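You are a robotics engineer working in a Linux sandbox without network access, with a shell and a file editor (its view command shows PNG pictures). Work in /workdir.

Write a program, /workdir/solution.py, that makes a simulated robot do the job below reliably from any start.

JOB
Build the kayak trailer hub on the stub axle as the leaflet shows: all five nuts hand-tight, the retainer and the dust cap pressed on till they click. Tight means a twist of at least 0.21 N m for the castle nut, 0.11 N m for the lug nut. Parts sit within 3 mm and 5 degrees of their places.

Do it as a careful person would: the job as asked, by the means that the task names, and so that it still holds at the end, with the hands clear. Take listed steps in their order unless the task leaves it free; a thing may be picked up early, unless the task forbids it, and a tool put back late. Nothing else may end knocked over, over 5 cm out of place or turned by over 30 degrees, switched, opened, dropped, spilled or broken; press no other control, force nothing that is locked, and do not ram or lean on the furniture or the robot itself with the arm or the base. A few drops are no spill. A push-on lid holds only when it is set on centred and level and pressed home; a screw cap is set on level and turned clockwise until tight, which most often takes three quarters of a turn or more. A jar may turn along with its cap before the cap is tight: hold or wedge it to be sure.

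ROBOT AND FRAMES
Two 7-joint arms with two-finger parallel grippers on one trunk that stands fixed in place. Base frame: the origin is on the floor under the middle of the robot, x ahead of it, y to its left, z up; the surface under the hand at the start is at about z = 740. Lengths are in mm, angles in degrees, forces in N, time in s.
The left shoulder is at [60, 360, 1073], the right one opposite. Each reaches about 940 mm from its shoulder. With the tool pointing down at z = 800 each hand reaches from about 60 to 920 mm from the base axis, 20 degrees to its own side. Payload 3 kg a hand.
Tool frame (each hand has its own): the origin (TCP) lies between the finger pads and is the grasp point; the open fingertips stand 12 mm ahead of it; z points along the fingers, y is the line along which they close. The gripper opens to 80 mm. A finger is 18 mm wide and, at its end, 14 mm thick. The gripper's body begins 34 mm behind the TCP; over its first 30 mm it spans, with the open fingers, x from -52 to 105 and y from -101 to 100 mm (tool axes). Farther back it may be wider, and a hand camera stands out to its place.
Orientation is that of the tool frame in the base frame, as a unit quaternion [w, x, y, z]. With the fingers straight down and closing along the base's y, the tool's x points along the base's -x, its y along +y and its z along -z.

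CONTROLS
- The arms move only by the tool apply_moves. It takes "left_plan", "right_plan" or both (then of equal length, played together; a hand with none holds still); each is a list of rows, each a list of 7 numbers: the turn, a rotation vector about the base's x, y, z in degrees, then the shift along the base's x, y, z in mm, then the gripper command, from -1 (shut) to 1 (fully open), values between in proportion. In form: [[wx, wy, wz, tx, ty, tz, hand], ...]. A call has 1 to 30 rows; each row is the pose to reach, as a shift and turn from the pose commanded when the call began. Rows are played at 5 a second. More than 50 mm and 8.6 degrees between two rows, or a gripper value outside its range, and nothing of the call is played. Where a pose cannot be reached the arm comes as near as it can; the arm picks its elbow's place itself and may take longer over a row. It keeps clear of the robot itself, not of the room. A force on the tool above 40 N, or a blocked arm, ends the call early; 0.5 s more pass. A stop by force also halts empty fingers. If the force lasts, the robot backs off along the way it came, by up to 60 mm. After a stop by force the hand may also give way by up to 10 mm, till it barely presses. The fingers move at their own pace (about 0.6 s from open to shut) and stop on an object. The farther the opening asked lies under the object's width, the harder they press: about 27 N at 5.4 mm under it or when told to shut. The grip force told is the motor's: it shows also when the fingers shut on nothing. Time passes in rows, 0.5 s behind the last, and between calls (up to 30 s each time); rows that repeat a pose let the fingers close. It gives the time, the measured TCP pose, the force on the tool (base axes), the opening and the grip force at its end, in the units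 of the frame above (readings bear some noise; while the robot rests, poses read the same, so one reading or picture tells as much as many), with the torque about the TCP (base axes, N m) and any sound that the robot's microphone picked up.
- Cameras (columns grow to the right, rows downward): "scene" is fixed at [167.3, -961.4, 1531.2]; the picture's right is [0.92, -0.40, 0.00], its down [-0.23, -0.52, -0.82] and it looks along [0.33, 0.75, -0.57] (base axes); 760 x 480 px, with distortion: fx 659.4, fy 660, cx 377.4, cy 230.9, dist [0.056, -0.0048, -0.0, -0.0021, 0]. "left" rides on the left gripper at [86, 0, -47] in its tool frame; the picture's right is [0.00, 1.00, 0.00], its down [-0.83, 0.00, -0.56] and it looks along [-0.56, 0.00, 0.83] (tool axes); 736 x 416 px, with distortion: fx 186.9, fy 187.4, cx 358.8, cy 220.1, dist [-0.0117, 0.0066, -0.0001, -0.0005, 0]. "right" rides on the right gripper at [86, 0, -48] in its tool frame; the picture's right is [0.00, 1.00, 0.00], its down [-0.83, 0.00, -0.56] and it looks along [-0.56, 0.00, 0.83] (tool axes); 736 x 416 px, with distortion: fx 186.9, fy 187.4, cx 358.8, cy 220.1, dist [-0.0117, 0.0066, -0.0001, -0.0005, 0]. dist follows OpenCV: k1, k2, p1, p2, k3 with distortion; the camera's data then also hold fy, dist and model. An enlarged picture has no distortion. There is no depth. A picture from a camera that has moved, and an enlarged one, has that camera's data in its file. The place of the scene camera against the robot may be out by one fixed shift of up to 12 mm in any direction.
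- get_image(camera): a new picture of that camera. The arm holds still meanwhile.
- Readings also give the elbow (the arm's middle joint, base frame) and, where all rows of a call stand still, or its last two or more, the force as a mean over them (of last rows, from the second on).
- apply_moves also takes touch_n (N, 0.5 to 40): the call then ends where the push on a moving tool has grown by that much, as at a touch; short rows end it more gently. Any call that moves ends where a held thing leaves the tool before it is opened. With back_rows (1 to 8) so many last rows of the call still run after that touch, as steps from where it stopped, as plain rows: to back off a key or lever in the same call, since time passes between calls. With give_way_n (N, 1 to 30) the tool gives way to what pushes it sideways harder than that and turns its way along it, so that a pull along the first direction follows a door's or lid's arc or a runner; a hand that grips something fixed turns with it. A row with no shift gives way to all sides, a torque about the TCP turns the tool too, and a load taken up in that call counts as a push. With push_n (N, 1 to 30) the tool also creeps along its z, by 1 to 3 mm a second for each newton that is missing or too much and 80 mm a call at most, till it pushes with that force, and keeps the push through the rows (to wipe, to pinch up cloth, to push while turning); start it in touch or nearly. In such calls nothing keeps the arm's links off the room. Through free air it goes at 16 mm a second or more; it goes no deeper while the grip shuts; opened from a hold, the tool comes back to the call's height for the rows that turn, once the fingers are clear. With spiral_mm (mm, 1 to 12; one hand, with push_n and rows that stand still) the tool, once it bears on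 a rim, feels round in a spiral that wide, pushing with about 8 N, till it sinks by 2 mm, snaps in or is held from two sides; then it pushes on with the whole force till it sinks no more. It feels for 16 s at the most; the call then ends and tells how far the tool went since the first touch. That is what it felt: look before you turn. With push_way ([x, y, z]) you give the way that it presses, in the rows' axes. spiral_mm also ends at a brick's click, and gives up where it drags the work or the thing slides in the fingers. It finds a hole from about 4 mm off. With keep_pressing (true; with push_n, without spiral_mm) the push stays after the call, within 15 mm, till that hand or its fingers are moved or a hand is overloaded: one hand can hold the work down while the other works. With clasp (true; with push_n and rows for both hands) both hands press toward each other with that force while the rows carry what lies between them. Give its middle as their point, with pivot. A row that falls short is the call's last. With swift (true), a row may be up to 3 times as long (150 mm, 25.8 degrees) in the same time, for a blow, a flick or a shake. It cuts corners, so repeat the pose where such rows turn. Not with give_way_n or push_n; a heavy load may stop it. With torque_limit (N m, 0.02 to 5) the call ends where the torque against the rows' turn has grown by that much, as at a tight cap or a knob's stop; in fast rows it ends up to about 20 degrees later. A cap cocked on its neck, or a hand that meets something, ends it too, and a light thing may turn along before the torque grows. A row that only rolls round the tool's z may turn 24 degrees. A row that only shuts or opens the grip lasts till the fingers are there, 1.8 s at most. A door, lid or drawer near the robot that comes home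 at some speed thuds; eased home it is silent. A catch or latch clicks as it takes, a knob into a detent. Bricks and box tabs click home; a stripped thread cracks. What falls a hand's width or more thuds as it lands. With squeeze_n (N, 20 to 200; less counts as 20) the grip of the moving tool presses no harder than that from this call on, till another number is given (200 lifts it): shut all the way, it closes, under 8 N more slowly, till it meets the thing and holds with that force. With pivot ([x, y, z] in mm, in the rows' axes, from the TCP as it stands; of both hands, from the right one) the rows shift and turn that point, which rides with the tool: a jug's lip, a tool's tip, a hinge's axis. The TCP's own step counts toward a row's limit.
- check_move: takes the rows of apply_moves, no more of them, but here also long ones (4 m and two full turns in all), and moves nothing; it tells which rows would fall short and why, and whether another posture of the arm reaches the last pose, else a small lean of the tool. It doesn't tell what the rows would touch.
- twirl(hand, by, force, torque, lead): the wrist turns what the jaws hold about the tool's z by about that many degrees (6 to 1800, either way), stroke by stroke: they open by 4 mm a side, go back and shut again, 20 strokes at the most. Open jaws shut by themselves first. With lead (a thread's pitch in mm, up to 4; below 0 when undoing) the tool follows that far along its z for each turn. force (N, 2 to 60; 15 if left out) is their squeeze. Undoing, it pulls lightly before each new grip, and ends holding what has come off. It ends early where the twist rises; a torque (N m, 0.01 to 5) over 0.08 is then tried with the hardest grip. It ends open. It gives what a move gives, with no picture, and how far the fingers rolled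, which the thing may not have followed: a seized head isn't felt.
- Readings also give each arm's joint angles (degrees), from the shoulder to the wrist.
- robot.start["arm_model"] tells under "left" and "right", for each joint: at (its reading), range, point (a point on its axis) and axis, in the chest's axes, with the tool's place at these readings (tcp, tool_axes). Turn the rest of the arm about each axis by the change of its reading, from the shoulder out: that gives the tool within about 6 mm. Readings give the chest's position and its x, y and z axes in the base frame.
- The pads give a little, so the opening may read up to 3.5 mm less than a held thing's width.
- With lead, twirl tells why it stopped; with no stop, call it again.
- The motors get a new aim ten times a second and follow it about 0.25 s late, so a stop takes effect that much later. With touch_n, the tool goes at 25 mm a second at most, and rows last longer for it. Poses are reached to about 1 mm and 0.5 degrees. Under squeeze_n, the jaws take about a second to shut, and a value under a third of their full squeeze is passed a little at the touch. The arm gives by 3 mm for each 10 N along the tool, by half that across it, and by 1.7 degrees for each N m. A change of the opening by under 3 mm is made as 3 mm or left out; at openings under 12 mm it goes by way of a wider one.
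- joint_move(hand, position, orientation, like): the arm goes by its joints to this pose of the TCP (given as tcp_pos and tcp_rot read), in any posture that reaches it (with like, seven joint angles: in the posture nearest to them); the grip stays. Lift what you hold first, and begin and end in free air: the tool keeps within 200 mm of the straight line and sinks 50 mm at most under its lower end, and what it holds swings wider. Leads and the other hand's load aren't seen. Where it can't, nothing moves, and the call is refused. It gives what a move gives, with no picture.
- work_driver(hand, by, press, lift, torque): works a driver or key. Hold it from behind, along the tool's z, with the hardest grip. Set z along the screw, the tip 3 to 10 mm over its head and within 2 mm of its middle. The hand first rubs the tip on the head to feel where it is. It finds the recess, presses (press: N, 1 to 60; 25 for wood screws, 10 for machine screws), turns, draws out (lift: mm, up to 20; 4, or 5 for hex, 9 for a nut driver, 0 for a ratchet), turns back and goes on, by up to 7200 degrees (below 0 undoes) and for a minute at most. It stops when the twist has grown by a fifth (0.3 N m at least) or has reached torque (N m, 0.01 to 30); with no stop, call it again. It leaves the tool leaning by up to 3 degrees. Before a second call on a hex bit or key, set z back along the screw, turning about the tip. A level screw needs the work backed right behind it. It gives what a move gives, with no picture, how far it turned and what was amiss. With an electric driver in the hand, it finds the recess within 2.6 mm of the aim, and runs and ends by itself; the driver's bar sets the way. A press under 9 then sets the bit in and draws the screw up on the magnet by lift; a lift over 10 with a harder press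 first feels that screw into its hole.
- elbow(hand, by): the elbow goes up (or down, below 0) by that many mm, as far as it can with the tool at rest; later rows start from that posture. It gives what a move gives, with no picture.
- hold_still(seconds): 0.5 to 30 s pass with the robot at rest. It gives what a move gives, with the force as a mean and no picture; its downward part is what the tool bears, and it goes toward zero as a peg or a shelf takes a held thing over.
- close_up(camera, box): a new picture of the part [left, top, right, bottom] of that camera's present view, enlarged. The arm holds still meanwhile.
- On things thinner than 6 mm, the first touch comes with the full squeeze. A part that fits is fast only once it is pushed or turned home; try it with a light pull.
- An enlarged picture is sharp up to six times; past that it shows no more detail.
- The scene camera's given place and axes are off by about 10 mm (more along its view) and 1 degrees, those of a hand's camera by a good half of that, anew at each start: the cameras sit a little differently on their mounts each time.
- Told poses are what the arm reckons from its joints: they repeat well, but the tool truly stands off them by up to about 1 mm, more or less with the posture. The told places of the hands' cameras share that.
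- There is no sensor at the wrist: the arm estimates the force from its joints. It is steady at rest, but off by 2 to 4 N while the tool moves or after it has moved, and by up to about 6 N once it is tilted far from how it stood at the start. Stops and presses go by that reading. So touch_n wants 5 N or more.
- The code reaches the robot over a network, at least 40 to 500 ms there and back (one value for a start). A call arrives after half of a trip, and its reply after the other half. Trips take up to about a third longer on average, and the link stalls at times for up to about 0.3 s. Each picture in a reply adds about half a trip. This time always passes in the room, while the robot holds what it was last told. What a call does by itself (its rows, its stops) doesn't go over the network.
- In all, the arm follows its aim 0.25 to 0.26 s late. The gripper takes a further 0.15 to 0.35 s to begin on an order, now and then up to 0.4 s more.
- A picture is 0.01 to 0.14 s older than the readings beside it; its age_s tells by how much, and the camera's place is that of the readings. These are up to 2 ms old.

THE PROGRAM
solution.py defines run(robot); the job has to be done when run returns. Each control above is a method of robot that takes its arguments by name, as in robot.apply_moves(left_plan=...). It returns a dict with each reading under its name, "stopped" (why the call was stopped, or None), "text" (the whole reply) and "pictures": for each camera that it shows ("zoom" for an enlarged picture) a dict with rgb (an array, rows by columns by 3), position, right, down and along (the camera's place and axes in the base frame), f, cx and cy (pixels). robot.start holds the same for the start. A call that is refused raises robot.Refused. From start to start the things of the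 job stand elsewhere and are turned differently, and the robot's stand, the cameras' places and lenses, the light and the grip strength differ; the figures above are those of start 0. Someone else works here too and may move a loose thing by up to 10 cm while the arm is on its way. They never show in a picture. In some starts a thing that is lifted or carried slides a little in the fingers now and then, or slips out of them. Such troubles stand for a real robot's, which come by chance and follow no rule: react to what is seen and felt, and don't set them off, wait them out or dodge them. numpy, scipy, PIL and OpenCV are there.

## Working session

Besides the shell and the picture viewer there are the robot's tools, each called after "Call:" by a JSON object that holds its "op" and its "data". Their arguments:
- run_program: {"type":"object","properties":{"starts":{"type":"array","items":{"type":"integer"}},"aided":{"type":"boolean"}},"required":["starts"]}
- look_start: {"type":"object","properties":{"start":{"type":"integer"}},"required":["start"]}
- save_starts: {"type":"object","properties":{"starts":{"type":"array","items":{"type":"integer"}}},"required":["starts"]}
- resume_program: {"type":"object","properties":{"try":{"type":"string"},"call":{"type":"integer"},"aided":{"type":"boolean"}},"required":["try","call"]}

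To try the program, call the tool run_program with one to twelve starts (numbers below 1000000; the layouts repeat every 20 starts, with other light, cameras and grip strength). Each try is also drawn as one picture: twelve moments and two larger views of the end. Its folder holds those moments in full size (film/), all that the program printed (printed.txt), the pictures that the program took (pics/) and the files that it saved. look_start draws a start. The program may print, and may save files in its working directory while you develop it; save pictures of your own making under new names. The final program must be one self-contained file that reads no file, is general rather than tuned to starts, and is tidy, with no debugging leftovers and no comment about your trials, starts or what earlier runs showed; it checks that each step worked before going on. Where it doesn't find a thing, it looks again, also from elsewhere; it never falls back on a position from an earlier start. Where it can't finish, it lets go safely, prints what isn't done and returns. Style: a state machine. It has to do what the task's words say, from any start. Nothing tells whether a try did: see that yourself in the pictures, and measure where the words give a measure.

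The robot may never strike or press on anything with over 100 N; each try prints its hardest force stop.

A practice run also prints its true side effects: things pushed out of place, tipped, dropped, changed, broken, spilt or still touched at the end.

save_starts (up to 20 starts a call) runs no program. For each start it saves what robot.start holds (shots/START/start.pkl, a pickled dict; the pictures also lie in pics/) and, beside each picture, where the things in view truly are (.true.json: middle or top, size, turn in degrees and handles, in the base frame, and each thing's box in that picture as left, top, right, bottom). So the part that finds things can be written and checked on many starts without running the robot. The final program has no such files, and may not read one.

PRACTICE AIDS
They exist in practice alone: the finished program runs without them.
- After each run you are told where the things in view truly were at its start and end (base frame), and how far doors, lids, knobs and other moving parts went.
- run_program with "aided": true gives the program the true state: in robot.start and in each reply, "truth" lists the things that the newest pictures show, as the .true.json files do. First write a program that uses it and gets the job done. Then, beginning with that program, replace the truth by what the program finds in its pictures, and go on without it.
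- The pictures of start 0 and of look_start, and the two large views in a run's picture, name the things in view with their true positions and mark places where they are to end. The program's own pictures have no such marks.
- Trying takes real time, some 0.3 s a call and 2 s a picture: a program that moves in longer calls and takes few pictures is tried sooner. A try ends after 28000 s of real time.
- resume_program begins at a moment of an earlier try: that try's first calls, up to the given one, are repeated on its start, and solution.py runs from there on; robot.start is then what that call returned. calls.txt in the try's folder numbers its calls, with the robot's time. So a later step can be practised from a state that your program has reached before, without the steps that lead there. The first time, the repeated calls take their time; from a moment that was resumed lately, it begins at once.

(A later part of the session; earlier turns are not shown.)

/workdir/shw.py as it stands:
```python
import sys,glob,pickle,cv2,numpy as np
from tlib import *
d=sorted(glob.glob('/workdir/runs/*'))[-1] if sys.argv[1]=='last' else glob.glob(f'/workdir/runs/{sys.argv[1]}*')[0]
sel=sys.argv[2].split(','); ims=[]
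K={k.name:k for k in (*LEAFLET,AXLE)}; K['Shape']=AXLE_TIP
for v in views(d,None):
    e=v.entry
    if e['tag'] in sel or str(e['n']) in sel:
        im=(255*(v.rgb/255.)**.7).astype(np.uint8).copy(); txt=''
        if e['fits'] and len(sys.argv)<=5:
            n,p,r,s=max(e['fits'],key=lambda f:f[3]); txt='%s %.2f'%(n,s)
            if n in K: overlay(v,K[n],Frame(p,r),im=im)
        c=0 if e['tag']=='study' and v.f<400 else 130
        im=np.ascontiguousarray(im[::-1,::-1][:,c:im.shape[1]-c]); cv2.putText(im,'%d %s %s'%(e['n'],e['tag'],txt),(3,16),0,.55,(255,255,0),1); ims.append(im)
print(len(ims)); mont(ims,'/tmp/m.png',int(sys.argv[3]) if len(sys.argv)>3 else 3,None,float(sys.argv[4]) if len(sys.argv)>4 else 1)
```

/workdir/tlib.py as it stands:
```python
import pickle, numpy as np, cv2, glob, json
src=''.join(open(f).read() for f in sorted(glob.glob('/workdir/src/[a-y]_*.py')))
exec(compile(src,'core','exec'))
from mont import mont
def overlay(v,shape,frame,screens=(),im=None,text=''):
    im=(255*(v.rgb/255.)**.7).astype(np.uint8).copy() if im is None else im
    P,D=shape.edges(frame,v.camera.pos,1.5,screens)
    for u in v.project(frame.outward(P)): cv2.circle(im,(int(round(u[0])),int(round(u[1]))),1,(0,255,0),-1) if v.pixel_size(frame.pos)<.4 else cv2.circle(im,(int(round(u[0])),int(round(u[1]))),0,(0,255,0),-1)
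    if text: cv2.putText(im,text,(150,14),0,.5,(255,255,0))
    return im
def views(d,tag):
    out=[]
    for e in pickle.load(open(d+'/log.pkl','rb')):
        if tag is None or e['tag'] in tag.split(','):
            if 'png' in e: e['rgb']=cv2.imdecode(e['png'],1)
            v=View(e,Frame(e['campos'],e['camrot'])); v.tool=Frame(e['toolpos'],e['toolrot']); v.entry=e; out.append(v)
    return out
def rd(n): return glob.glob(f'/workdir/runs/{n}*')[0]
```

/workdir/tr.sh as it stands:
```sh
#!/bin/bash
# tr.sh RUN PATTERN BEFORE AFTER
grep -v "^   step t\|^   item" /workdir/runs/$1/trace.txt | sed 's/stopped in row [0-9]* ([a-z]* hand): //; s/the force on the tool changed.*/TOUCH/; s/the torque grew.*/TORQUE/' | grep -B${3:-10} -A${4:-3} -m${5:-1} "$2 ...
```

Call:
{"op": "run_program", "data": {"starts": [5,6,9,14,17,18,20,21,22,23,30,32], "aided": true}}

```text
start 5: the program ran to its end; ended at 1866 s after 1102 calls; force stops 0; side effects: none; picture: runs/039_start5/film.png
truly, at the start (base frame, mm): grease seal middle [448.0, 0.0, 744.0], turned 110.0 degrees; taper bearing middle [573.0, 313.0, 748.0], turned -142.0 degrees; taper bearing middle [601.0, -142.0, 747.0], turned -114.0 degrees; alloy wheel hub middle [650.0, 172.0, 786.0], turned -135.0 degrees; spindle washer middle [715.0, -156.0, 760.0], turned -95.0 degrees; castle nut middle [744.0, -10.0, 749.0], turned -161.0 degrees; blue nut retainer middle [504.0, -272.0, 746.0], turned -34.0 degrees; lug nut middle [515.0, 99.0, 749.0], turned -53.0 degrees; lug nut middle [783.0, 357.0, 749.0], turned -141.0 degrees; lug nut middle [579.0, -336.0, 749.0], turned -166.0 degrees; lug nut middle [429.0, -66.0, 749.0], turned -158.0 degrees; dust cap middle [501.0, -153.0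, 756.0], turned 56.0 degrees
truly, at the end (base frame, mm): grease seal middle [600.0, 0.0, 776.0], turned 65.0 degrees; taper bearing middle [600.0, 0.0, 787.0], turned -128.0 degrees; taper bearing middle [600.0, 0.0, 842.0], turned -178.0 degrees; alloy wheel hub middle [600.0, 0.0, 817.0], turned -91.0 degrees; spindle washer middle [600.0, 0.0, 852.0], turned -112.0 degrees; castle nut middle [600.0, 0.0, 863.0], turned 160.0 degrees; blue nut retainer middle [600.0, 0.0, 868.0], turned -49.0 degrees; lug nut middle [635.0, -36.0, 857.0], turned 103.0 degrees; lug nut middle [565.0, 37.0, 857.0], turned 104.0 degrees; lug nut middle [564.0, -35.0, 857.0], turned -166.0 degrees; lug nut middle [637.0, 36.0, 857.0], turned 74.0 degrees; dust cap middle [600.0, 0.0, 868.0], turned 25.0 degrees
The hub is built.
step 12 calls 1102 real 3081 cpu 36

start 6: the program ran to its end; ended at 1738 s after 1053 calls; force stops 0; side effects: none; picture: runs/039_start6/film.png
truly, at the start (base frame, mm): grease seal middle [470.0, -5.0, 744.0], turned 46.0 degrees; taper bearing middle [627.0, 169.0, 748.0], turned -109.0 degrees; taper bearing middle [564.0, -235.0, 747.0], turned -63.0 degrees; alloy wheel hub middle [592.0, 363.0, 786.0], turned -11.0 degrees; spindle washer middle [702.0, -181.0, 760.0], turned -65.0 degrees; castle nut middle [502.0, -133.0, 749.0], turned -100.0 degrees; blue nut retainer middle [682.0, -55.0, 746.0], turned -118.0 degrees; lug nut middle [760.0, -24.0, 749.0], turned -169.0 degrees; lug nut middle [497.0, 94.0, 749.0], turned 111.0 degrees; lug nut middle [526.0, -326.0, 749.0], turned 121.0 degrees; lug nut middle [500.0, -204.0, 749.0], turned -64.0 degrees; dust cap middle [702.0, -400.0, 756.0], turned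 145.0 degrees
truly, at the end (base frame, mm): grease seal middle [600.0, -50.0, 776.0], turned 1.0 degrees; taper bearing middle [600.0, -50.0, 787.0], turned -96.0 degrees; taper bearing middle [600.0, -50.0, 843.0], turned -72.0 degrees; alloy wheel hub middle [600.0, -50.0, 817.0], turned -6.0 degrees; spindle washer middle [600.0, -50.0, 852.0], turned -74.0 degrees; castle nut middle [600.0, -50.0, 863.0], turned 176.0 degrees; blue nut retainer middle [600.0, -50.0, 868.0], turned 136.0 degrees; lug nut middle [639.0, -18.0, 857.0], turned -172.0 degrees; lug nut middle [497.0, 94.0, 749.0], turned 111.0 degrees; lug nut middle [560.0, -81.0, 857.0], turned -170.0 degrees; lug nut middle [500.0, -204.0, 749.0], turned -64.0 degrees; dust cap middle [702.0, -400.0, 756.0], turned 145.0 degrees
Setback: the right arm did not get there: stopped in row 15 (right hand): the held thing left the tool; the commanded pose is now the measured one
Not done: lug nut, lug nut, dust cap.
step 9 calls 1053 real 2362 cpu 39

start 9: the program ran to its end; ended at 1940 s after 1210 calls; force stops 0; side effects: none; picture: runs/039_start9/film.png
truly, at the start (base frame, mm): grease seal middle [696.0, -72.0, 744.0], turned 23.0 degrees; taper bearing middle [510.0, 429.0, 748.0], turned 28.0 degrees; taper bearing middle [536.0, -65.0, 747.0], turned -90.0 degrees; alloy wheel hub middle [722.0, 248.0, 786.0], turned -66.0 degrees; spindle washer middle [779.0, -9.0, 760.0], turned -78.0 degrees; castle nut middle [796.0, -125.0, 749.0], turned 103.0 degrees; blue nut retainer middle [672.0, -264.0, 746.0], turned 11.0 degrees; lug nut middle [602.0, 423.0, 749.0], turned 128.0 degrees; lug nut middle [511.0, 152.0, 749.0], turned -11.0 degrees; lug nut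 middle [555.0, -259.0, 749.0], turned -70.0 degrees; lug nut middle [627.0, -170.0, 749.0], turned -59.0 degrees; dust cap middle [546.0, -154.0, 756.0], turned 103.0 degrees; washer stand middle [779.0, -9.0, 752.0], turned -78.0 degrees
truly, at the end (base frame, mm): grease seal middle [650.0, 50.0, 776.0], turned -22.0 degrees; taper bearing middle [650.0, 50.0, 787.0], turned 17.0 degrees; taper bearing middle [650.0, 50.0, 843.0], turned -136.0 degrees; alloy wheel hub middle [650.0, 50.0, 817.0], turned -96.0 degrees; spindle washer middle [650.0, 49.0, 852.0], turned -144.0 degrees; castle nut middle [650.0, 50.0, 863.0], turned 62.0 degrees; blue nut retainer middle [650.0, 50.0, 868.0], turned -8.0 degrees; lug nut middle [682.0, 11.0, 857.0], turned 98.0 degrees; lug nut middle [618.0, 90.0, 857.0], turned 99.0 degrees; lug nut middle [611.0, 18.0, 857.0], turned -171.0 degrees; lug nut middle [690.0, 82.0, 857.0], turned -111.0 degrees; dust cap middle [650.0, 50.0, 868.0], turned 69.0 degrees
Setback: the inner bearing is no longer where it was
The hub is built.
step 12 calls 1210 real 3152 cpu 39

start 14: the program ran to its end; ended at 525 s after 442 calls; force stops 0; side effects: none; picture: runs/039_start14/film.png
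truly, at the start (base frame, mm): grease seal middle [454.0, 334.0, 744.0], turned -127.0 degrees; taper bearing middle [512.0, 190.0, 748.0], turned -125.0 degrees; taper bearing middle [485.0, -182.0, 747.0], turned -74.0 degrees; alloy wheel hub middle [702.0, 201.0, 786.0], turned -3.0 degrees; spindle washer middle [723.0, -83.0, 760.0], turned -93.0 degrees; castle nut middle [531.0, 94.0, 749.0], turned -94.0 degrees; blue nut retainer middle [655.0, -214.0, 746.0], turned -66.0 degrees; lug nut middle [735.0, 93.0, 749.0], turned 7.0 degrees; lug nut middle [788.0, 310.0, 749.0], turned 21.0 degrees; lug nut middle [709.0, -159.0, 749.0], turned -3.0 degrees; lug nut middle [573.0, -172.0, 749.0], turned 41.0 degrees; dust cap middle [444.0, -92.0, 756.0], turned 131.0 degrees; washer stand middle [723.0, -83.0, 752.0], turned -93.0 degrees
truly, at the end (base frame, mm): grease seal middle [600.0, 0.0, 776.0], turned -127.0 degrees; taper bearing middle [600.0, 0.0, 788.0], turned -109.0 degrees; taper bearing middle [600.0, 0.0, 843.0], turned -104.0 degrees; alloy wheel hub middle [600.0, 0.0, 817.0], turned 3.0 degrees; spindle washer middle [600.0, 0.0, 852.0], turned 166.0 degrees; castle nut middle [589.0, 210.0, 749.0], turned -46.0 degrees; blue nut retainer middle [655.0, -214.0, 746.0], turned -66.0 degrees; lug nut middle [735.0, 93.0, 749.0], turned 7.0 degrees; lug nut middle [788.0, 310.0, 749.0], turned 21.0 degrees; lug nut middle [709.0, -159.0, 749.0], turned -3.0 degrees; lug nut middle [573.0, -172.0, 749.0], turned 41.0 degrees; dust cap middle [444.0, -92.0, 756.0], turned 131.0 degrees; leaflet middle [934.0, 83.0, 873.0], turned -94.0 degrees
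Setback: the left arm did not get there: it fell short
Setback: the left arm did not get there: it fell short
Setback: the left arm did not get there: it fell short
Setback: the left arm did not get there: it fell short
Setback: the left arm did not get there: it fell short
Setback: the left arm did not get there: it fell short
Setback: the left arm did not get there: it fell short
Setback: the left arm did not get there: it fell short
Setback: the left arm did not get there: it fell short
Not done: castle nut, retainer, lug nut, lug nut, lug nut, lug nut, dust cap.
Setback: the left arm did not get there: it fell short
step 5 calls 442 real 591 cpu 19

start 17: the program ran to its end; ended at 309 s after 281 calls; force stops 0; side effects: none; picture: runs/039_start17/film.png
truly, at the start (base frame, mm): grease seal middle [628.0, -147.0, 744.0], turned 34.0 degrees; taper bearing middle [480.0, 196.0, 748.0], turned -85.0 degrees; taper bearing middle [522.0, -111.0, 747.0], turned -83.0 degrees; alloy wheel hub middle [639.0, 142.0, 786.0], turned 59.0 degrees; spindle washer middle [719.0, -145.0, 760.0], turned -74.0 degrees; castle nut middle [529.0, -232.0, 749.0], turned -74.0 degrees; blue nut retainer middle [800.0, 25.0, 746.0], turned 84.0 degrees; lug nut middle [560.0, 341.0, 749.0], turned -40.0 degrees; lug nut middle [613.0, 367.0, 749.0], turned 74.0 degrees; lug nut middle [433.0, 8.0, 749.0], turned 159.0 degrees; lug nut middle [423.0, -262.0, 749.0], turned 155.0 degrees; dust cap middle [573.0, -317.0, 756.0], turned 142.0 degrees; washer stand middle [719.0, -145.0, 752.0], turned -74.0 degrees
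truly, at the end (base frame, mm): grease seal middle [599.0, 0.0, 782.0], turned 20.0 degrees; taper bearing middle [767.0, 299.0, 748.0], turned -38.0 degrees; taper bearing middle [522.0, -111.0, 747.0], turned -83.0 degrees; alloy wheel hub middle [639.0, 142.0, 786.0], turned 59.0 degrees; spindle washer middle [719.0, -145.0, 760.0], turned -74.0 degrees; castle nut middle [529.0, -232.0, 749.0], turned -74.0 degrees; blue nut retainer middle [800.0, 25.0, 746.0], turned 84.0 degrees; lug nut middle [560.0, 341.0, 749.0], turned -40.0 degrees; lug nut middle [613.0, 367.0, 749.0], turned 74.0 degrees; lug nut middle [433.0, 8.0, 749.0], turned 159.0 degrees; lug nut middle [423.0, -262.0, 749.0], turned 155.0 degrees; dust cap middle [573.0, -317.0, 756.0], turned 142.0 degrees; work gloves middle [966.0, 498.0, 753.0], turned -82.0 degrees; leaflet middle [957.0, -9.0, 873.0], turned -91.0 degrees
Setback: the inner bearing is no longer where it was
Setback: the left arm did not get there: it fell short
Setback: the left arm did not get there: it fell short
Setback: the left arm did not get there: it fell short
Setback: the left arm did not get there: it fell short
Setback: the left arm did not get there: it fell short
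Setback: the left arm did not get there: it fell short
Setback: the left arm did not get there: it fell short
Setback: the left arm did not get there: it fell short
Not done: inner bearing, hub, outer bearing, washer, castle nut, retainer, lug nut, lug nut, lug nut, lug nut, dust cap.
Setback: the left arm did not get there: it fell short
step 1 calls 281 real 291 cpu 16

start 18: the program ran to its end; ended at 1751 s after 1148 calls; force stops 0; side effects: none; picture: runs/039_start18/film.png
truly, at the start (base frame, mm): grease seal middle [409.0, -67.0, 744.0], turned -1.0 degrees; taper bearing middle [530.0, 297.0, 748.0], turned -49.0 degrees; taper bearing middle [443.0, -190.0, 747.0], turned -115.0 degrees; alloy wheel hub middle [657.0, -85.0, 786.0], turned 76.0 degrees; spindle washer middle [678.0, -241.0, 760.0], turned -95.0 degrees; castle nut middle [740.0, -353.0, 749.0], turned 29.0 degrees; blue nut retainer middle [524.0, -465.0, 746.0], turned 102.0 degrees; lug nut middle [430.0, 227.0, 749.0], turned -58.0 degrees; lug nut middle [587.0, 122.0, 749.0], turned -79.0 degrees; lug nut middle [514.0, -334.0, 749.0], turned -137.0 degrees; lug nut middle [447.0, 14.0, 749.0], turned -141.0 degrees; dust cap middle [436.0, -325.0, 756.0], turned -98.0 degrees
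truly, at the end (base frame, mm): grease seal middle [550.0, -100.0, 776.0], turned -46.0 degrees; taper bearing middle [550.0, -100.0, 787.0], turned -36.0 degrees; taper bearing middle [550.0, -100.0, 842.0], turned -148.0 degrees; alloy wheel hub middle [550.0, -100.0, 817.0], turned -93.0 degrees; spindle washer middle [549.0, -100.0, 852.0], turned -112.0 degrees; castle nut middle [550.0, -100.0, 863.0], turned -8.0 degrees; blue nut retainer middle [550.0, -100.0, 868.0], turned 117.0 degrees; lug nut middle [513.0, -134.0, 857.0], turned 13.0 degrees; lug nut middle [516.0, -62.0, 857.0], turned 103.0 degrees; lug nut middle [588.0, -66.0, 857.0], turned -106.0 degrees; lug nut middle [585.0, -137.0, 857.0], turned 162.0 degrees; dust cap middle [550.0, -100.0, 868.0], turned -101.0 degrees; washer stand middle [678.0, -241.0, 752.0], turned -95.0 degrees
The hub is built.
step 12 calls 1148 real 3166 cpu 50

start 20: the program ran to its end; ended at 1691 s after 1075 calls; force stops 0; side effects: none; picture: runs/039_start20/film.png
truly, at the start (base frame, mm): grease seal middle [546.0, 26.0, 744.0], turned 7.0 degrees; taper bearing middle [715.0, 290.0, 748.0], turned 172.0 degrees; taper bearing middle [516.0, -139.0, 747.0], turned -81.0 degrees; alloy wheel hub middle [727.0, 133.0, 786.0], turned -176.0 degrees; spindle washer middle [788.0, -14.0, 760.0], turned -75.0 degrees; castle nut middle [607.0, -115.0, 749.0], turned 156.0 degrees; blue nut retainer middle [568.0, -327.0, 746.0], turned -53.0 degrees; lug nut middle [545.0, 162.0, 749.0], turned -27.0 degrees; lug nut middle [650.0, 409.0, 749.0], turned -144.0 degrees; lug nut middle [566.0, -249.0, 749.0], turned 76.0 degrees; lug nut middle [645.0, -244.0, 749.0], turned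 -25.0 degrees; dust cap middle [461.0, 14.0, 756.0], turned 127.0 degrees
truly, at the end (base frame, mm): grease seal middle [650.0, 0.0, 776.0], turned 36.0 degrees; taper bearing middle [650.0, 0.0, 787.0], turned -139.0 degrees; taper bearing middle [650.0, 0.0, 843.0], turned -109.0 degrees; alloy wheel hub middle [650.0, 0.0, 817.0], turned -175.0 degrees; spindle washer middle [650.0, 1.0, 852.0], turned -110.0 degrees; castle nut middle [650.0, 0.0, 863.0], turned 71.0 degrees; blue nut retainer middle [650.0, 0.0, 868.0], turned -46.0 degrees; lug nut middle [682.0, 39.0, 857.0], turned 80.0 degrees; lug nut middle [611.0, 33.0, 857.0], turned 170.0 degrees; lug nut middle [617.0, -39.0, 857.0], turned -160.0 degrees; lug nut middle [689.0, -32.0, 857.0], turned -70.0 degrees; dust cap middle [650.0, 0.0, 868.0], turned 176.0 degrees
The hub is built.
step 12 calls 1075 real 2743 cpu 36

start 21: the program ran to its end; ended at 2158 s after 1165 calls; force stops 0; side effects: none; picture: runs/039_start21/film.png
truly, at the start (base frame, mm): grease seal middle [517.0, 176.0, 744.0], turned 32.0 degrees; taper bearing middle [430.0, 101.0, 748.0], turned -106.0 degrees; taper bearing middle [469.0, -12.0, 747.0], turned -93.0 degrees; alloy wheel hub middle [655.0, 140.0, 786.0], turned 77.0 degrees; spindle washer middle [709.0, -76.0, 760.0], turned -104.0 degrees; castle nut middle [546.0, -262.0, 749.0], turned 75.0 degrees; blue nut retainer middle [630.0, -360.0, 746.0], turned -144.0 degrees; lug nut middle [474.0, 341.0, 749.0], turned 123.0 degrees; lug nut middle [704.0, 263.0, 749.0], turned -83.0 degrees; lug nut middle [455.0, -192.0, 749.0], turned 62.0 degrees; lug nut middle [513.0, -162.0, 749.0], turned 24.0 degrees; dust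 cap middle [732.0, -247.0, 756.0], turned 42.0 degrees; washer stand middle [709.0, -76.0, 752.0], turned -104.0 degrees
truly, at the end (base frame, mm): grease seal middle [600.0, 50.0, 776.0], turned 47.0 degrees; taper bearing middle [600.0, 50.0, 787.0], turned -79.0 degrees; taper bearing middle [600.0, 50.0, 843.0], turned -143.0 degrees; alloy wheel hub middle [600.0, 50.0, 817.0], turned 177.0 degrees; spindle washer middle [600.0, 50.0, 852.0], turned -125.0 degrees; castle nut middle [600.0, 50.0, 863.0], turned 69.0 degrees; blue nut retainer middle [600.0, 50.0, 868.0], turned -144.0 degrees; lug nut middle [634.0, 13.0, 857.0], turned 103.0 degrees; lug nut middle [566.0, 88.0, 857.0], turned 102.0 degrees; lug nut middle [562.0, 16.0, 857.0], turned -167.0 degrees; lug nut middle [638.0, 85.0, 857.0], turned -168.0 degrees; dust cap middle [600.0, 50.0, 868.0], turned 25.0 degrees
The hub is built.
step 12 calls 1165 real 3244 cpu 43

start 22: the program ran to its end; ended at 1716 s after 1085 calls; force stops 0; side effects: none; picture: runs/039_start22/film.png
truly, at the start (base frame, mm): grease seal middle [781.0, 153.0, 744.0], turned -68.0 degrees; taper bearing middle [458.0, 339.0, 748.0], turned 160.0 degrees; taper bearing middle [479.0, 2.0, 747.0], turned -56.0 degrees; alloy wheel hub middle [602.0, 434.0, 786.0], turned -31.0 degrees; spindle washer middle [783.0, 53.0, 760.0], turned -108.0 degrees; castle nut middle [586.0, -86.0, 749.0], turned -102.0 degrees; blue nut retainer middle [537.0, 143.0, 746.0], turned 85.0 degrees; lug nut middle [709.0, 221.0, 749.0], turned -152.0 degrees; lug nut middle [502.0, 195.0, 749.0], turned 164.0 degrees; lug nut middle [488.0, -237.0, 749.0], turned -2.0 degrees; lug nut middle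 [729.0, -109.0, 749.0], turned -167.0 degrees; dust cap middle [602.0, -222.0, 756.0], turned 76.0 degrees
truly, at the end (base frame, mm): grease seal middle [650.0, 100.0, 776.0], turned -23.0 degrees; taper bearing middle [650.0, 100.0, 787.0], turned 166.0 degrees; taper bearing middle [650.0, 100.0, 843.0], turned -13.0 degrees; alloy wheel hub middle [650.0, 100.0, 817.0], turned -2.0 degrees; spindle washer middle [650.0, 99.0, 852.0], turned -65.0 degrees; castle nut middle [650.0, 100.0, 863.0], turned -177.0 degrees; blue nut retainer middle [650.0, 100.0, 868.0], turned 101.0 degrees; lug nut middle [615.0, 137.0, 857.0], turned 103.0 degrees; lug nut middle [685.0, 63.0, 857.0], turned -17.0 degrees; lug nut middle [613.0, 65.0, 857.0], turned -167.0 degrees; lug nut middle [687.0, 134.0, 857.0], turned 118.0 degrees; dust cap middle [650.0, 100.0, 870.0], turned 59.0 degrees
The hub is built.
step 12 calls 1085 real 2846 cpu 36

start 23: the program ran to its end; ended at 1859 s after 1122 calls; force stops 0; side effects: none; picture: runs/039_start23/film.png
truly, at the start (base frame, mm): grease seal middle [400.0, 268.0, 744.0], turned -98.0 degrees; taper bearing middle [620.0, 51.0, 748.0], turned -179.0 degrees; taper bearing middle [458.0, -236.0, 747.0], turned -75.0 degrees; alloy wheel hub middle [495.0, 137.0, 786.0], turned 92.0 degrees; spindle washer middle [643.0, -210.0, 760.0], turned -94.0 degrees; castle nut middle [393.0, 3.0, 749.0], turned 45.0 degrees; blue nut retainer middle [421.0, -369.0, 746.0], turned 72.0 degrees; lug nut middle [461.0, 369.0, 749.0], turned 99.0 degrees; lug nut middle [337.0, 76.0, 749.0], turned -157.0 degrees; lug nut middle [540.0, -172.0, 749.0], turned 172.0 degrees; lug nut middle [534.0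, -276.0, 749.0], turned 57.0 degrees; dust cap middle [370.0, -119.0, 756.0], turned 2.0 degrees; leaflet middle [825.0, 51.0, 873.0], turned -97.0 degrees; washer stand middle [643.0, -210.0, 752.0], turned -94.0 degrees
truly, at the end (base frame, mm): grease seal middle [500.0, -50.0, 774.0], turned -81.0 degrees; taper bearing middle [572.0, -46.0, 752.0], turned -156.0 degrees; taper bearing middle [500.0, -50.0, 841.0], turned -94.0 degrees; alloy wheel hub middle [499.0, -49.0, 812.0], turned 84.0 degrees; spindle washer middle [501.0, -50.0, 851.0], turned -131.0 degrees; castle nut middle [500.0, -50.0, 862.0], turned 126.0 degrees; blue nut retainer middle [500.0, -50.0, 867.0], turned 73.0 degrees; lug nut middle [461.0, 369.0, 749.0], turned 99.0 degrees; lug nut middle [426.0, -90.0, 750.0], turned -117.0 degrees; lug nut middle [522.0, -212.0, 755.0], turned -128.0 degrees; lug nut middle [539.0, -17.0, 852.0], turned -112.0 degrees; dust cap middle [370.0, -119.0, 756.0], turned 2.0 degrees; work gloves middle [866.0, 448.0, 753.0], turned -82.0 degrees
Setback: the right arm did not get there: stopped in row 21 (right hand): the held thing left the tool; the commanded pose is now the measured one
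Setback: the outer bearing is no longer where it was
Setback: the right arm did not get there: stopped in row 3 (right hand): the held thing left the tool; the commanded pose is now the measured one
Setback: the lug nut does not get tight
Setback: the studs of the hub are not seen
Setback: the right arm did not get there: stopped in row 10 (right hand): the held thing left the tool; the commanded pose is now the measured one
Setback: the studs of the hub are not seen
Setback: the right arm did not get there: stopped in row 5 (right hand): the held thing left the tool; the commanded pose is now the measured one
Setback: the studs of the hub are not seen
Setback: the studs of the hub are not seen
Setback: the studs of the hub are not seen
Setback: the studs of the hub are not seen
Setback: the right arm did not get there: stopped in row 12 (right hand): the held thing left the tool; the commanded pose is now the measured one
Not done: lug nut, lug nut, lug nut, dust cap.
step 8 calls 1122 real 2258 cpu 46

start 30: the program ran to its end; ended at 1852 s after 1110 calls; force stops 0; side effects: none; picture: runs/039_start30/film.png
truly, at the start (base frame, mm): grease seal middle [551.0, 459.0, 744.0], turned 84.0 degrees; taper bearing middle [577.0, 230.0, 748.0], turned -95.0 degrees; taper bearing middle [428.0, 50.0, 747.0], turned -70.0 degrees; alloy wheel hub middle [693.0, 312.0, 786.0], turned 169.0 degrees; spindle washer middle [587.0, -45.0, 760.0], turned -118.0 degrees; castle nut middle [478.0, -21.0, 749.0], turned 42.0 degrees; blue nut retainer middle [454.0, -232.0, 746.0], turned 142.0 degrees; lug nut middle [553.0, 382.0, 749.0], turned 175.0 degrees; lug nut middle [746.0, 492.0, 749.0], turned -9.0 degrees; lug nut middle [485.0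, 155.0, 749.0], turned 123.0 degrees; lug nut middle [654.0, -155.0, 749.0], turned 161.0 degrees; dust cap middle [735.0, 181.0, 756.0], turned 50.0 degrees; washer stand middle [587.0, -45.0, 752.0], turned -118.0 degrees
truly, at the end (base frame, mm): grease seal middle [600.0, 100.0, 776.0], turned 69.0 degrees; taper bearing middle [600.0, 100.0, 787.0], turned -142.0 degrees; taper bearing middle [600.0, 100.0, 843.0], turned -115.0 degrees; alloy wheel hub middle [600.0, 100.0, 817.0], turned -178.0 degrees; spindle washer middle [600.0, 100.0, 852.0], turned 170.0 degrees; castle nut middle [600.0, 100.0, 863.0], turned -5.0 degrees; blue nut retainer middle [600.0, 100.0, 868.0], turned 131.0 degrees; lug nut middle [637.0, 65.0, 857.0], turned 107.0 degrees; lug nut middle [635.0, 137.0, 857.0], turned 16.0 degrees; lug nut middle [565.0, 63.0, 857.0], turned -163.0 degrees; lug nut middle [563.0, 135.0, 857.0], turned -14.0 degrees; dust cap middle [600.0, 100.0, 868.0], turned 68.0 degrees
Setback: the fingers did not close on the outer bearing
The hub is built.
step 12 calls 1110 real 3006 cpu 34

start 32: the program ran to its end; ended at 1853 s after 1205 calls; force stops 0; side effects: none; picture: runs/039_start32/film.png
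truly, at the start (base frame, mm): grease seal middle [477.0, 234.0, 744.0], turned -69.0 degrees; taper bearing middle [453.0, 140.0, 748.0], turned 164.0 degrees; taper bearing middle [504.0, -186.0, 747.0], turned -71.0 degrees; alloy wheel hub middle [687.0, -5.0, 786.0], turned -100.0 degrees; spindle washer middle [642.0, -186.0, 760.0], turned -63.0 degrees; castle nut middle [476.0, -5.0, 749.0], turned 175.0 degrees; blue nut retainer middle [764.0, -205.0, 746.0], turned -19.0 degrees; lug nut middle [542.0, 151.0, 749.0], turned 11.0 degrees; lug nut middle [729.0, 157.0, 749.0], turned -162.0 degrees; lug nut middle [515.0, -251.0, 749.0], turned -81.0 degrees; lug nut middle [521.0, -390.0, 749.0], turned -150.0 degrees; dust cap middle [413.0, -186.0, 756.0], turned -90.0 degrees; washer stand middle [642.0, -186.0, 752.0], turned -63.0 degrees
truly, at the end (base frame, mm): grease seal middle [600.0, 0.0, 776.0], turned -58.0 degrees; taper bearing middle [600.0, 0.0, 787.0], turned -177.0 degrees; taper bearing middle [600.0, 0.0, 842.0], turned -119.0 degrees; alloy wheel hub middle [600.0, 0.0, 817.0], turned 85.0 degrees; spindle washer middle [600.0, 0.0, 852.0], turned -109.0 degrees; castle nut middle [600.0, 0.0, 863.0], turned 100.0 degrees; blue nut retainer middle [600.0, 0.0, 868.0], turned -36.0 degrees; lug nut middle [632.0, -39.0, 857.0], turned 101.0 degrees; lug nut middle [567.0, 38.0, 857.0], turned 100.0 degrees; lug nut middle [561.0, -33.0, 857.0], turned -170.0 degrees; lug nut middle [638.0, 32.0, 857.0], turned -111.0 degrees; dust cap middle [600.0, 0.0, 868.0], turned -36.0 degrees
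The hub is built.
step 12 calls 1205 real 3089 cpu 44
```

```bash
cd /workdir; echo == 6; ./tr.sh 039_start6 "SETBACK" 9 12 | cut -c1-230; echo == 14;  ./tr.sh 039_start14 "SETBACK" 9 8 1| cut -c1-230 | head -30; echo == 17; grep -v item runs/039_start17/trace.txt | tail -n +22 | head -32 | cut -c1-200; echo == 22; tail -14 runs/039_start22/trace.txt | cut -c1-230
```

```text
== 6
      TRUE grease seal [599.0, -50.0, 780.0] yaw 1.0 tilt 11 [771.0, 789.0]
      TRUE taper bearing [600.0, -50.0, 845.0] yaw -94.0 tilt 0 [837.0, 853.0]
CHOOSE retainer right [683. -55. 754. 165. -10.   0.] cost 3.1 put [ 679. -300.  755.    6.  -10.    0.] cpu 0.6 [-13.  -3.  -4. 120.  -0.  62. -17.]
FETCH call 194 t 260.7 hub
   fit 50 pick retainer [681.67 -54.57 740.38] tilt 0.0 yaw -0.0 score 0.70
   fit 51 in_hand retainer [681.43 -54.42 762.63] tilt 0.4 yaw -0.0 score 0.86
   held [ 1.72  0.11 13.58] [-10.    0.2] gap 39.8
SET_DOWN call 207 t 281.9 hub
   play t 286.2 p [778.8, -195.2, 820.8] yaw 74.7 F [-1.4, -0.5, 0.6] T [0.03, -0.06, 0.02] gap 36.0  the held thing left the tool; the commanded pose is now the measured one
   SETBACK the right arm did not get there: the held thing left the tool; the commanded pose is now the measured one
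      TRUE [([592.0, 363.0, 786.0], 0)]
RECOVER call 209 t 286.2 hub
SEARCH call 215 t 294.7 hub
CHOOSE hub left [592. 364. 824. -15.   0.   0.] cost 0.1 put None cpu 0.6 [ 17.  -6. -24. 124.  -3.  62.  -6.]
FETCH call 226 t 310.5 hub
   fit 55 pick hub [592.84 363.84 739.41] tilt 0.0 yaw 74.8 score 0.73
   fit 56 in_hand hub [591.93 363.41 761.55] tilt 0.1 yaw 75.5 score 0.64
   held [ 0.57 -0.13 85.05] [-0.2  0.1] gap 58.3
MOUNT call 238 t 327.1 hub
   fit 57 in_hand hub [599.8  -49.84 913.8 ] tilt 0.3 yaw 90.3 score 0.66
   held [ 0.58 -0.15 85.1 ] [-0.2  0.2] gap 58.3
   trim [ 0.24 -0.13 -0.62 -0.11 -0.   -0.23] [ 48.  29. -13.  94.   8.  57.  31.]
== 14
CHOOSE castle nut left [531.  96. 757. -64. -30.   0.] cost 2.7 put [587. 211. 758. -16. -30.   0.] cpu 0.4 [ 12.  -5. -24. 122.  -2.  62. -12.]
FETCH call 327 t 407.9 castle nut
   fit 64 pick castle nut [531.54  93.97 740.27] tilt 0.0 yaw 26.0 score 0.68
   fit 65 in_hand castle nut [531.42  94.44 762.19] tilt 0.1 yaw 26.3 score 0.86
   held [ 6.46  0.22 15.1 ] [-28.6  -0. ] gap 29.6
SET_DOWN call 339 t 423.7 castle nut
   fit 66 in_hand castle nut [588.65 210.77 765.57] tilt 0.3 yaw 74.0 score 0.85
   held [ 6.48  0.11 15.01] [-28.4  -0.1] gap 29.6
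   let go t 432.8 p [587.4, 210.3, 757.3] yaw -15.9 F [0.8, -0.6, 1.0] T [-0.04, 0.17, 0.21] gap 39.6  
   SETBACK the left arm did not get there: it fell short
      TRUE [([589.0, 210.0, 749.0], 0), ([655.0, -214.0, 746.0], 0), ([735.0, 93.0, 749.0], 90), ([788.0, 310.0, 749.0], 90), ([709.0, -159.0, 749.0], 90), ([573.0, -172.0, 74
RECOVER call 352 t 440.0 castle nut
SEARCH call 358 t 446.4 castle nut
   SETBACK the left arm did not get there: it fell short
      TRUE [([589.0, 210.0, 749.0], 0), ([655.0, -214.0, 746.0], 0), ([735.0, 93.0, 749.0], 90), ([788.0, 310.0, 749.0], 90), ([709.0, -159.0, 749.0], 90), ([573.0, -172.0, 74
RECOVER call 362 t 449.4 castle nut
SEARCH call 368 t 455.7 castle nut
   SETBACK the left arm did not get there: it fell short
== 17
   fit 48 inspect grease seal [599.78   0.15 777.17] tilt 4.4 yaw -0.0 score 0.92
   inspect grease seal high 5.35 off [ 0.07 -0.01]
      TRUE grease seal [599.0, 0.0, 782.0] yaw 20.0 tilt 5 [775.0, 789.0]
CHOOSE inner bearing left [481. 197. 753. -15.   0.   0.] cost 0.3 put None cpu 0.1 [  4.  -5. -17. 123.  -2.  62. -12.]
FETCH call 164 t 188.2 inner bearing
   fit 49 pick inner bearing [489.72 189.74 740.45] tilt 0.0 yaw -0.0 score 0.08
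   SETBACK the inner bearing is no longer where it was
      TRUE [([572.0, 215.0, 748.0], 0), ([522.0, -111.0, 747.0], 180)]
RECOVER call 169 t 194.2 inner bearing
SEARCH call 175 t 202.1 inner bearing
CHOOSE inner bearing left [571. 218. 756. -45. -30.   0.] cost 2.6 put [767. 300. 756.  -5. -30.   0.] cpu 0.5 [ 14.   4.  -3. 119.   4.  75.  10.]
FETCH call 182 t 206.6 inner bearing
   fit 52 pick inner bearing [572.79 216.08 740.31] tilt 0.1 yaw -0.0 score 0.67
   fit 53 in_hand inner bearing [572.98 216.39 762.3 ] tilt 0.2 yaw 0.1 score 0.56
   held [ 5.37 -0.17 15.02] [-28.6  -0.1] gap 45.0
SET_DOWN call 194 t 223.3 inner bearing
   fit 54 in_hand inner bearing [773.13 300.19 766.36] tilt 0.4 yaw 39.8 score 0.64
   held [ 2.65  0.01 16.2 ] [-28.5  -0.2] gap 45.0
   let go t 233.8 p [763.7, 299.8, 756.5] yaw -4.8 F [0.0, -0.4, 0.9] T [0.1, 0.2, 0.13] gap 56.0  
   SETBACK the left arm did not get there: it fell short
      TRUE [([767.0, 299.0, 748.0], 0), ([522.0, -111.0, 747.0], 180)]
RECOVER call 205 t 237.7 inner bearing
SEARCH call 211 t 244.3 inner bearing
   SETBACK the left arm did not get there: it fell short
      TRUE [([767.0, 299.0, 748.0], 0), ([522.0, -111.0, 747.0], 180)]
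RECOVER call 213 t 245.2 inner bearing
SEARCH call 219 t 251.3 inner bearing
   SETBACK the left arm did not get there: it fell short
      TRUE [([767.0, 299.0, 748.0], 0), ([522.0, -111.0, 747.0], 180)]
RECOVER call 221 t 252.2 inner bearing
SEARCH call 227 t 258.4 inner bearing
   SETBACK the left arm did not get there: it fell short
== 22
      TRUE blue nut retainer [650.0, 100.0, 868.0] yaw 101.0 tilt 0 [862.0, 874.0]
      TRUE dust cap [650.0, 100.0, 870.0] yaw 59.0 tilt 0 [853.0, 886.0]
   play t 1687.3 p [650.2, 99.6, 898.2] yaw -2.6 F [0.3, 0.1, 0.4] T [-0.01, 0.13, 0.06] gap 0.0 snap stopped in row 4 (right hand): the force on the tool changed by as much as was asked; the commanded pose now lies on the row's l
   fit 127 inspect dust cap [650.31  99.66 852.5 ] tilt 0.3 yaw -3.4 score 0.89
   inspect dust cap high 0.44 off [0.32 0.1 ]
      TRUE grease seal [650.0, 100.0, 776.0] yaw -23.0 tilt 0 [772.0, 780.0]
      TRUE taper bearing [650.0, 100.0, 787.0] yaw 166.0 tilt 0 [780.0, 795.0]
      TRUE taper bearing [650.0, 100.0, 843.0] yaw -13.0 tilt 180 [835.0, 850.0]
      TRUE alloy wheel hub [650.0, 100.0, 817.0] yaw -2.0 tilt 0 [771.0, 864.0]
      TRUE spindle washer [650.0, 99.0, 852.0] yaw -65.0 tilt 0 [850.0, 854.0]
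      TRUE castle nut [650.0, 100.0, 863.0] yaw -177.0 tilt 0 [854.0, 872.0]
      TRUE blue nut retainer [650.0, 100.0, 868.0] yaw 101.0 tilt 0 [862.0, 874.0]
      TRUE dust cap [650.0, 100.0, 870.0] yaw 59.0 tilt 0 [853.0, 886.0]
FINISH call 1075 t 1703.0 dust cap
```

```bash
cd /workdir; grep -v "TRUE [gtasb]" runs/039_start22/trace.txt | tail -18 | cut -c1-230; echo; grep -v "TRUE [gtasb]" runs/039_start21/trace.txt | tail -12 | cut -c1-200; tail -30 runs/039_start22/calls.txt | tr '\n' ';'; grep -h snap runs/03[89]*/trace.txt | cut -c1-125 | tr -s ' ' | awk '{print $7,$11,$12,$13,$19}' | tr '\n' ';'
```

```text
   held [-0.34 -0.09 25.  ] [0.1 0.3] gap 48.5
MOUNT call 1045 t 1665.1 dust cap
   fit 125 in_hand dust cap [649.85  99.05 912.54] tilt 0.2 yaw -16.8 score 0.82
   held [-0.38 -0.07 25.06] [0.1 0.3] gap 48.5
   trim [-0.11 -0.25  0.29  0.1   0.23  0.22] [34. 46.  5. 74. -4. 60. 42.]
   play t 1675.0 p [649.9, 99.6, 877.8] yaw -2.1 F [0.8, 1.5, 1.4] T [0.1, 0.12, 0.16] gap 48.5  stopped in row 8 (right hand): the force on the tool changed by as much as was asked; the commanded pose now lies on the row's line, 
   let go t 1676.2 p [649.9, 99.6, 877.8] yaw -2.1 F [0.3, 1.5, 1.2] T [0.1, 0.13, 0.15] gap 59.5  
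SECURE call 1054 t 1678.7 dust cap
   fit 126 inspect dust cap [650.15  99.3  852.77] tilt 0.3 yaw -2.4 score 0.87
   inspect dust cap high 0.71 off [ 0.16 -0.26]
      TRUE castle nut [650.0, 100.0, 863.0] yaw -177.0 tilt 0 [854.0, 872.0]
      TRUE dust cap [650.0, 100.0, 870.0] yaw 59.0 tilt 0 [853.0, 886.0]
   play t 1687.3 p [650.2, 99.6, 898.2] yaw -2.6 F [0.3, 0.1, 0.4] T [-0.01, 0.13, 0.06] gap 0.0 snap stopped in row 4 (right hand): the force on the tool changed by as much as was asked; the commanded pose now lies on the row's l
   fit 127 inspect dust cap [650.31  99.66 852.5 ] tilt 0.3 yaw -3.4 score 0.89
   inspect dust cap high 0.44 off [0.32 0.1 ]
      TRUE castle nut [650.0, 100.0, 863.0] yaw -177.0 tilt 0 [854.0, 872.0]
      TRUE dust cap [650.0, 100.0, 870.0] yaw 59.0 tilt 0 [853.0, 886.0]
FINISH call 1075 t 1703.0 dust cap

SECURE call 1138 t 2117.5 dust cap
   fit 152 inspect dust cap [600.8   49.88 853.09] tilt 0.5 yaw -4.7 score 0.86
   inspect dust cap high 1.09 off [0.52 0.35]
      TRUE castle nut [600.0, 50.0, 863.0] yaw 69.0 tilt 0 [854.0, 872.0]
      TRUE dust cap [600.0, 50.0, 870.0] yaw 25.0 tilt 0 [853.0, 886.0]
   play t 2128.1 p [600.4, 49.3, 898.3] yaw -3.4 F [-0.3, -1.0, 0.9] T [0.13, 0.02, 0.09] gap 0.0  stopped in row 4 (right hand): the force on the tool changed by as much as was asked; the commanded p
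   play t 2134.1 p [600.2, 49.2, 897.1] yaw -3.4 F [-1.5, -0.9, 19.6] T [-0.02, 0.16, 0.08] gap 0.0 snap 
   fit 153 inspect dust cap [600.77  49.94 851.81] tilt 0.4 yaw -4.2 score 0.84
   inspect dust cap high -0.19 off [0.49 0.42]
      TRUE castle nut [600.0, 50.0, 863.0] yaw 69.0 tilt 0 [854.0, 872.0]
      TRUE dust cap [600.0, 50.0, 868.0] yaw 25.0 tilt 0 [852.0, 885.0]
FINISH call 1155 t 2141.4 dust cap
1056 1681.1 s hold_still;1057 1681.2 s close_up;1058 1683.4 s apply_moves;1059 1684.8 s apply_moves;1060 1685.9 s hold_still;1061 1687.3 s apply_moves;1062 1688.5 s apply_moves;1063 1689.8 s apply_moves;1064 1691.0 s apply_moves;1065 1692.2 s apply_moves;1066 1693.4 s apply_moves;1067 1694.6 s apply_moves;1068 1695.8 s apply_moves;1069 1697.1 s apply_moves;1070 1698.3 s apply_moves;1071 1699.5 s apply_moves;1072 1700.6 s hold_still;1073 1701.8 s apply_moves;1074 1703.0 s hold_still;1075 1703.1 s close_up;1076 1704.6 s hold_still;1077 1705.4 s apply_moves;1078 1706.5 s hold_still;1079 1707.6 s hold_still;1080 1708.4 s apply_moves;1081 1709.5 s hold_still;1082 1710.3 s apply_moves;1083 1711.4 s hold_still;1084 1715.1 s apply_moves;1085 1716.2 s hold_still;886.6] [-2.4, -2.3, 22.0] 23.4;897.2] [-2.2, -2.1, 19.8] 0.0;885.3] [0.2, 0.0, 20.2] 23.1;897.1] [-2.3, -0.8, 21.3] 0.0;886.2] [1.4, -1.0, 20.4] 22.9;886.4] [-0.7, -2.5, 19.5] 23.0;897.2] [-0.9, 0.8, 13.8] 0.0;886.6] [0.8, 0.2, 21.7] 22.9;897.3] [1.8, 2.3, 21.3] 0.0;886.0] [-1.7, -2.3, 16.0] 22.6;897.1] [-1.4, 2.3, 10.4] 0.0;885.2] [-3.0, -2.5, 19.2] 23.4;896.1] [0.9, -2.0, 13.3] 0.0;886.4] [-1.9, -1.3, 18.7] 23.4;896.6] [2.0, 0.3, 25.6] 0.0;885.9] [-5.4, -1.0, 23.4] 22.4;896.6] [-4.3, 3.3, 15.2] 0.0;886.8] [-1.7, -1.1, 22.1] 23.2;897.2] [-0.6, 0.5, 18.4] 0.0;886.4] [-1.4, -1.3, 23.1] 23.1;897.1] [-1.5, -0.9, 19.6]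 0.0;886.0] [0.2, 0.3, 17.9] 23.0;898.2] [0.3, 0.1, 0.4] 0.0;884.9] [-0.5, -0.1, 17.4] 23.2;886.6] [-0.7, -1.7, 18.0] 23.0;897.1] [0.8, -0.1, 20.9] 0.0;886.1] [2.7, -2.1, 18.3] 23.0;896.8] [1.0, 1.3, 15.4] 0.0;886.0] [-0.7, -2.6, 19.4] 23.2;897.0] [0.1, -1.9, 18.4] 0.0;886.2] [-0.4, -2.6, 21.4] 22.8;886.7] [0.2, 0.0, 17.0] 23.1;897.7] [-0.3, 2.3, 20.5] 0.0;
```

```bash
cd /workdir; sed -n '/call 9[0-9][0-9]/,$p' runs/039_start6/trace.txt | grep -v -E "item|step" | tail -22 | cut -c1-250; grep -c . runs/039_start6/trace.txt; grep item runs/039_start6/trace.txt | tail -14
```

```text
CHOOSE lug nut right [494. 103. 757. 110.  50.   0.] cost 2.8 put [436.  55. 768.  48. -33.   0.] cpu 0.3 [ -8.  -2.  -9. 120.  -0.  63. -16.]
FETCH call 979 t 1615.3 lug nut
   fit 125 pick lug nut [493.59 102.85 750.45] tilt 90.0 yaw 136.9 score 0.62
CHOOSE lug nut left [499.  89. 754. -69.   0.   0.] cost 0.1 put [500. 180. 755. -22.   0.   0.] cpu 0.3 [ 13.  -6. -20. 124.  -2.  61.  -6.]
FETCH call 989 t 1632.9 lug nut
   fit 126 pick lug nut [502.32  80.56 749.84] tilt 90.0 yaw -111.6 score 0.78
CHOOSE lug nut right [494. 104. 757. 110.  50.   0.] cost 2.8 put [436.  55. 768.  48. -33.   0.] cpu 0.3 [ -6.  -3. -11. 120.  -1.  62. -17.]
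FETCH call 999 t 1647.9 lug nut
   fit 127 pick lug nut [493.91 102.91 750.46] tilt 90.0 yaw 105.4 score 0.59
CHOOSE lug nut left [499.  89. 754. -69.   0.   0.] cost 0.1 put [500. 180. 755. -22.   0.   0.] cpu 0.3 [ 12.  -6. -19. 124.  -2.  62.  -7.]
FETCH call 1009 t 1665.4 lug nut
   fit 128 pick lug nut [502.25  81.02 750.17] tilt 90.0 yaw -145.4 score 0.73
CHOOSE lug nut right [494. 104. 757. 110.  50.   0.] cost 2.8 put [436.  55. 768.  48. -33.   0.] cpu 0.3 [ -7.  -3. -11. 120.  -1.  62. -16.]
FETCH call 1019 t 1680.3 lug nut
   fit 129 pick lug nut [493.78 102.78 750.42] tilt 90.0 yaw 31.0 score 0.61
CHOOSE lug nut left [499.  89. 754. -69.   0.   0.] cost 0.1 put [500. 180. 755. -22.   0.   0.] cpu 0.3 [ 11.  -6. -19. 124.  -2.  62.  -6.]
FETCH call 1029 t 1698.1 lug nut
   fit 130 pick lug nut [502.23  80.62 749.9 ] tilt 90.0 yaw 168.9 score 0.77
CHOOSE lug nut right [494. 104. 757. 110.  50.   0.] cost 2.8 put [436.  55. 768.  48. -33.   0.] cpu 0.3 [ -5.  -3. -12. 120.  -1.  62. -17.]
FETCH call 1039 t 1713.1 lug nut
   fit 131 pick lug nut [493.74 103.01 750.22] tilt 90.0 yaw -24.6 score 0.58
FINISH call 1043 t 1721.2 lug nut
416
   item stub axle [600.  -49.8 809.3] tilt 0 yaw -0 score 0.45
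   item grease seal [599.2 -49.8 779.9] tilt 9 yaw 2 score 0.93
   item castle nut [ 501.4 -132.9  747. ] tilt 0 yaw 20 score 0.81
   item inner bearing [600.  -49.1 845.1] tilt 1 yaw -0 score 0.78
   item lug nut [759.7 -24.2 749.5] tilt 90 yaw -56 score 0.79
   item lug nut [497.7  94.9 749.5] tilt 90 yaw 157 score 0.74
   item outer bearing [ 563.8 -235.1  747.5] tilt 0 yaw 0 score 0.70
   item lug nut [ 525.7 -325.9  749.5] tilt 90 yaw -138 score 0.75
   item washer [ 702.3 -180.7  759.5] tilt 0 yaw -0 score 0.85
   item washer stand [ 702.3 -180.7  752. ] tilt 0 yaw 0 score 1.00
   item lug nut [ 499.4 -203.3  749.5] tilt 90 yaw -127 score 0.71
   item hub [592.4 363.6 786.5] tilt 0 yaw 75 score 0.59
   item dust cap [ 701.8 -400.   756.5] tilt 0 yaw 0 score 0.89
   item retainer [ 780.3 -178.7  746. ] tilt 0 yaw -0 score 0.80
```

```bash
cd /workdir; grep -n -E "fit 1[01][0-9] pick lug|CHOOSE lug" runs/039_start6/trace.txt | sed -n 1,22p | cut -c1-140; python3 shw.py 039_start6 125,126,127,128 4 0.75 raw
```

```text
221:CHOOSE lug nut right [760. -24. 754. -34.   0.   0.] cost 2.5 put [ 530. -420.  755.  128.    0.    0.] cpu 0.3 [ 38.  22.  -9. 110.   5
230:CHOOSE lug nut right [ 542. -421.  757.   -8.   50.    0.] cost 0.8 put [ 584. -419.  768.   -6.  -33.    0.] cpu 0.3 [ -28.   22.   17.
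239:CHOOSE lug nut right [ 590. -420.  762.   24.    0.    0.] cost 0.1 put None cpu 0.0 [ -4.  29.  -4. 148.  -4. -30.   4.]
280:CHOOSE lug nut right [ 526. -326.  754.  121.    0.    0.] cost 0.5 put [ 530. -330.  755.    4.    0.    0.] cpu 0.3 [ -2.  37.  39.  9
289:CHOOSE lug nut right [ 540. -329.  757.    3.   50.    0.] cost 0.8 put [ 614. -330.  768.    3.  -33.    0.] cpu 0.3 [-18.  22.  19. 14
298:CHOOSE lug nut right [ 619. -330.  762.   33.    0.    0.] cost 0.1 put None cpu 0.0 [ 25.  34. -28. 141. -29. -29.  33.]
300:   fit 101 pick lug nut [ 616.24 -329.04  740.66] tilt 0.0 yaw 4.1 score 0.47
341:CHOOSE lug nut right [494. 104. 757. 110.  50.   0.] cost 2.8 put [436.  55. 768.  48. -33.   0.] cpu 0.3 [  5.  16.  25. 121. -10.  44.
343:   fit 107 pick lug nut [493.72 102.64 750.27] tilt 90.0 yaw -26.8 score 0.58
344:CHOOSE lug nut left [499.  89. 754. -69.   0.   0.] cost 0.1 put [500. 180. 755. -22.   0.   0.] cpu 0.3 [ 25.  -7. -32. 124.  -4.  62. 
346:   fit 108 pick lug nut [502.29  80.55 749.95] tilt 90.0 yaw 144.0 score 0.79
347:CHOOSE lug nut right [494. 104. 757. 110.  50.   0.] cost 2.8 put [436.  55. 768.  48. -33.   0.] cpu 0.3 [-13.  -2.  -5. 120.  -0.  63.
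349:   fit 109 pick lug nut [493.84 102.49 750.45] tilt 90.0 yaw -51.0 score 0.58
350:CHOOSE lug nut left [499.  88. 754. -69.   0.   0.] cost 0.1 put [500. 180. 755. -22.   0.   0.] cpu 0.3 [ 20.  -7. -27. 124.  -4.  62. 
352:   fit 110 pick lug nut [502.23  80.84 749.89] tilt 90.0 yaw 135.9 score 0.78
353:CHOOSE lug nut right [494. 104. 757. 110.  50.   0.] cost 2.8 put [436.  55. 768.  48. -33.   0.] cpu 0.3 [-13.  -2.  -4. 120.  -0.  63.
355:   fit 111 pick lug nut [502.33  80.12 750.68] tilt 90.0 yaw 144.5 score 0.58
356:CHOOSE lug nut left [499.  88. 754. -69.   0.   0.] cost 0.1 put [500. 180. 755. -22.   0.   0.] cpu 0.3 [ 19.  -7. -26. 124.  -3.  62. 
358:   fit 112 pick lug nut [502.05  81.   750.45] tilt 90.0 yaw -47.8 score 0.74
359:CHOOSE lug nut right [494. 104. 757. 110.  50.   0.] cost 2.8 put [436.  55. 768.  48. -33.   0.] cpu 0.3 [-11.  -3.  -7. 120.  -0.  62.
361:   fit 113 pick lug nut [493.74 102.69 750.33] tilt 90.0 yaw 139.4 score 0.62
362:CHOOSE lug nut left [499.  89. 754. -69.   0.   0.] cost 0.1 put [500. 180. 755. -22.   0.   0.] cpu 0.3 [ 18.  -7. -25. 124.  -3.  62. 
4
```

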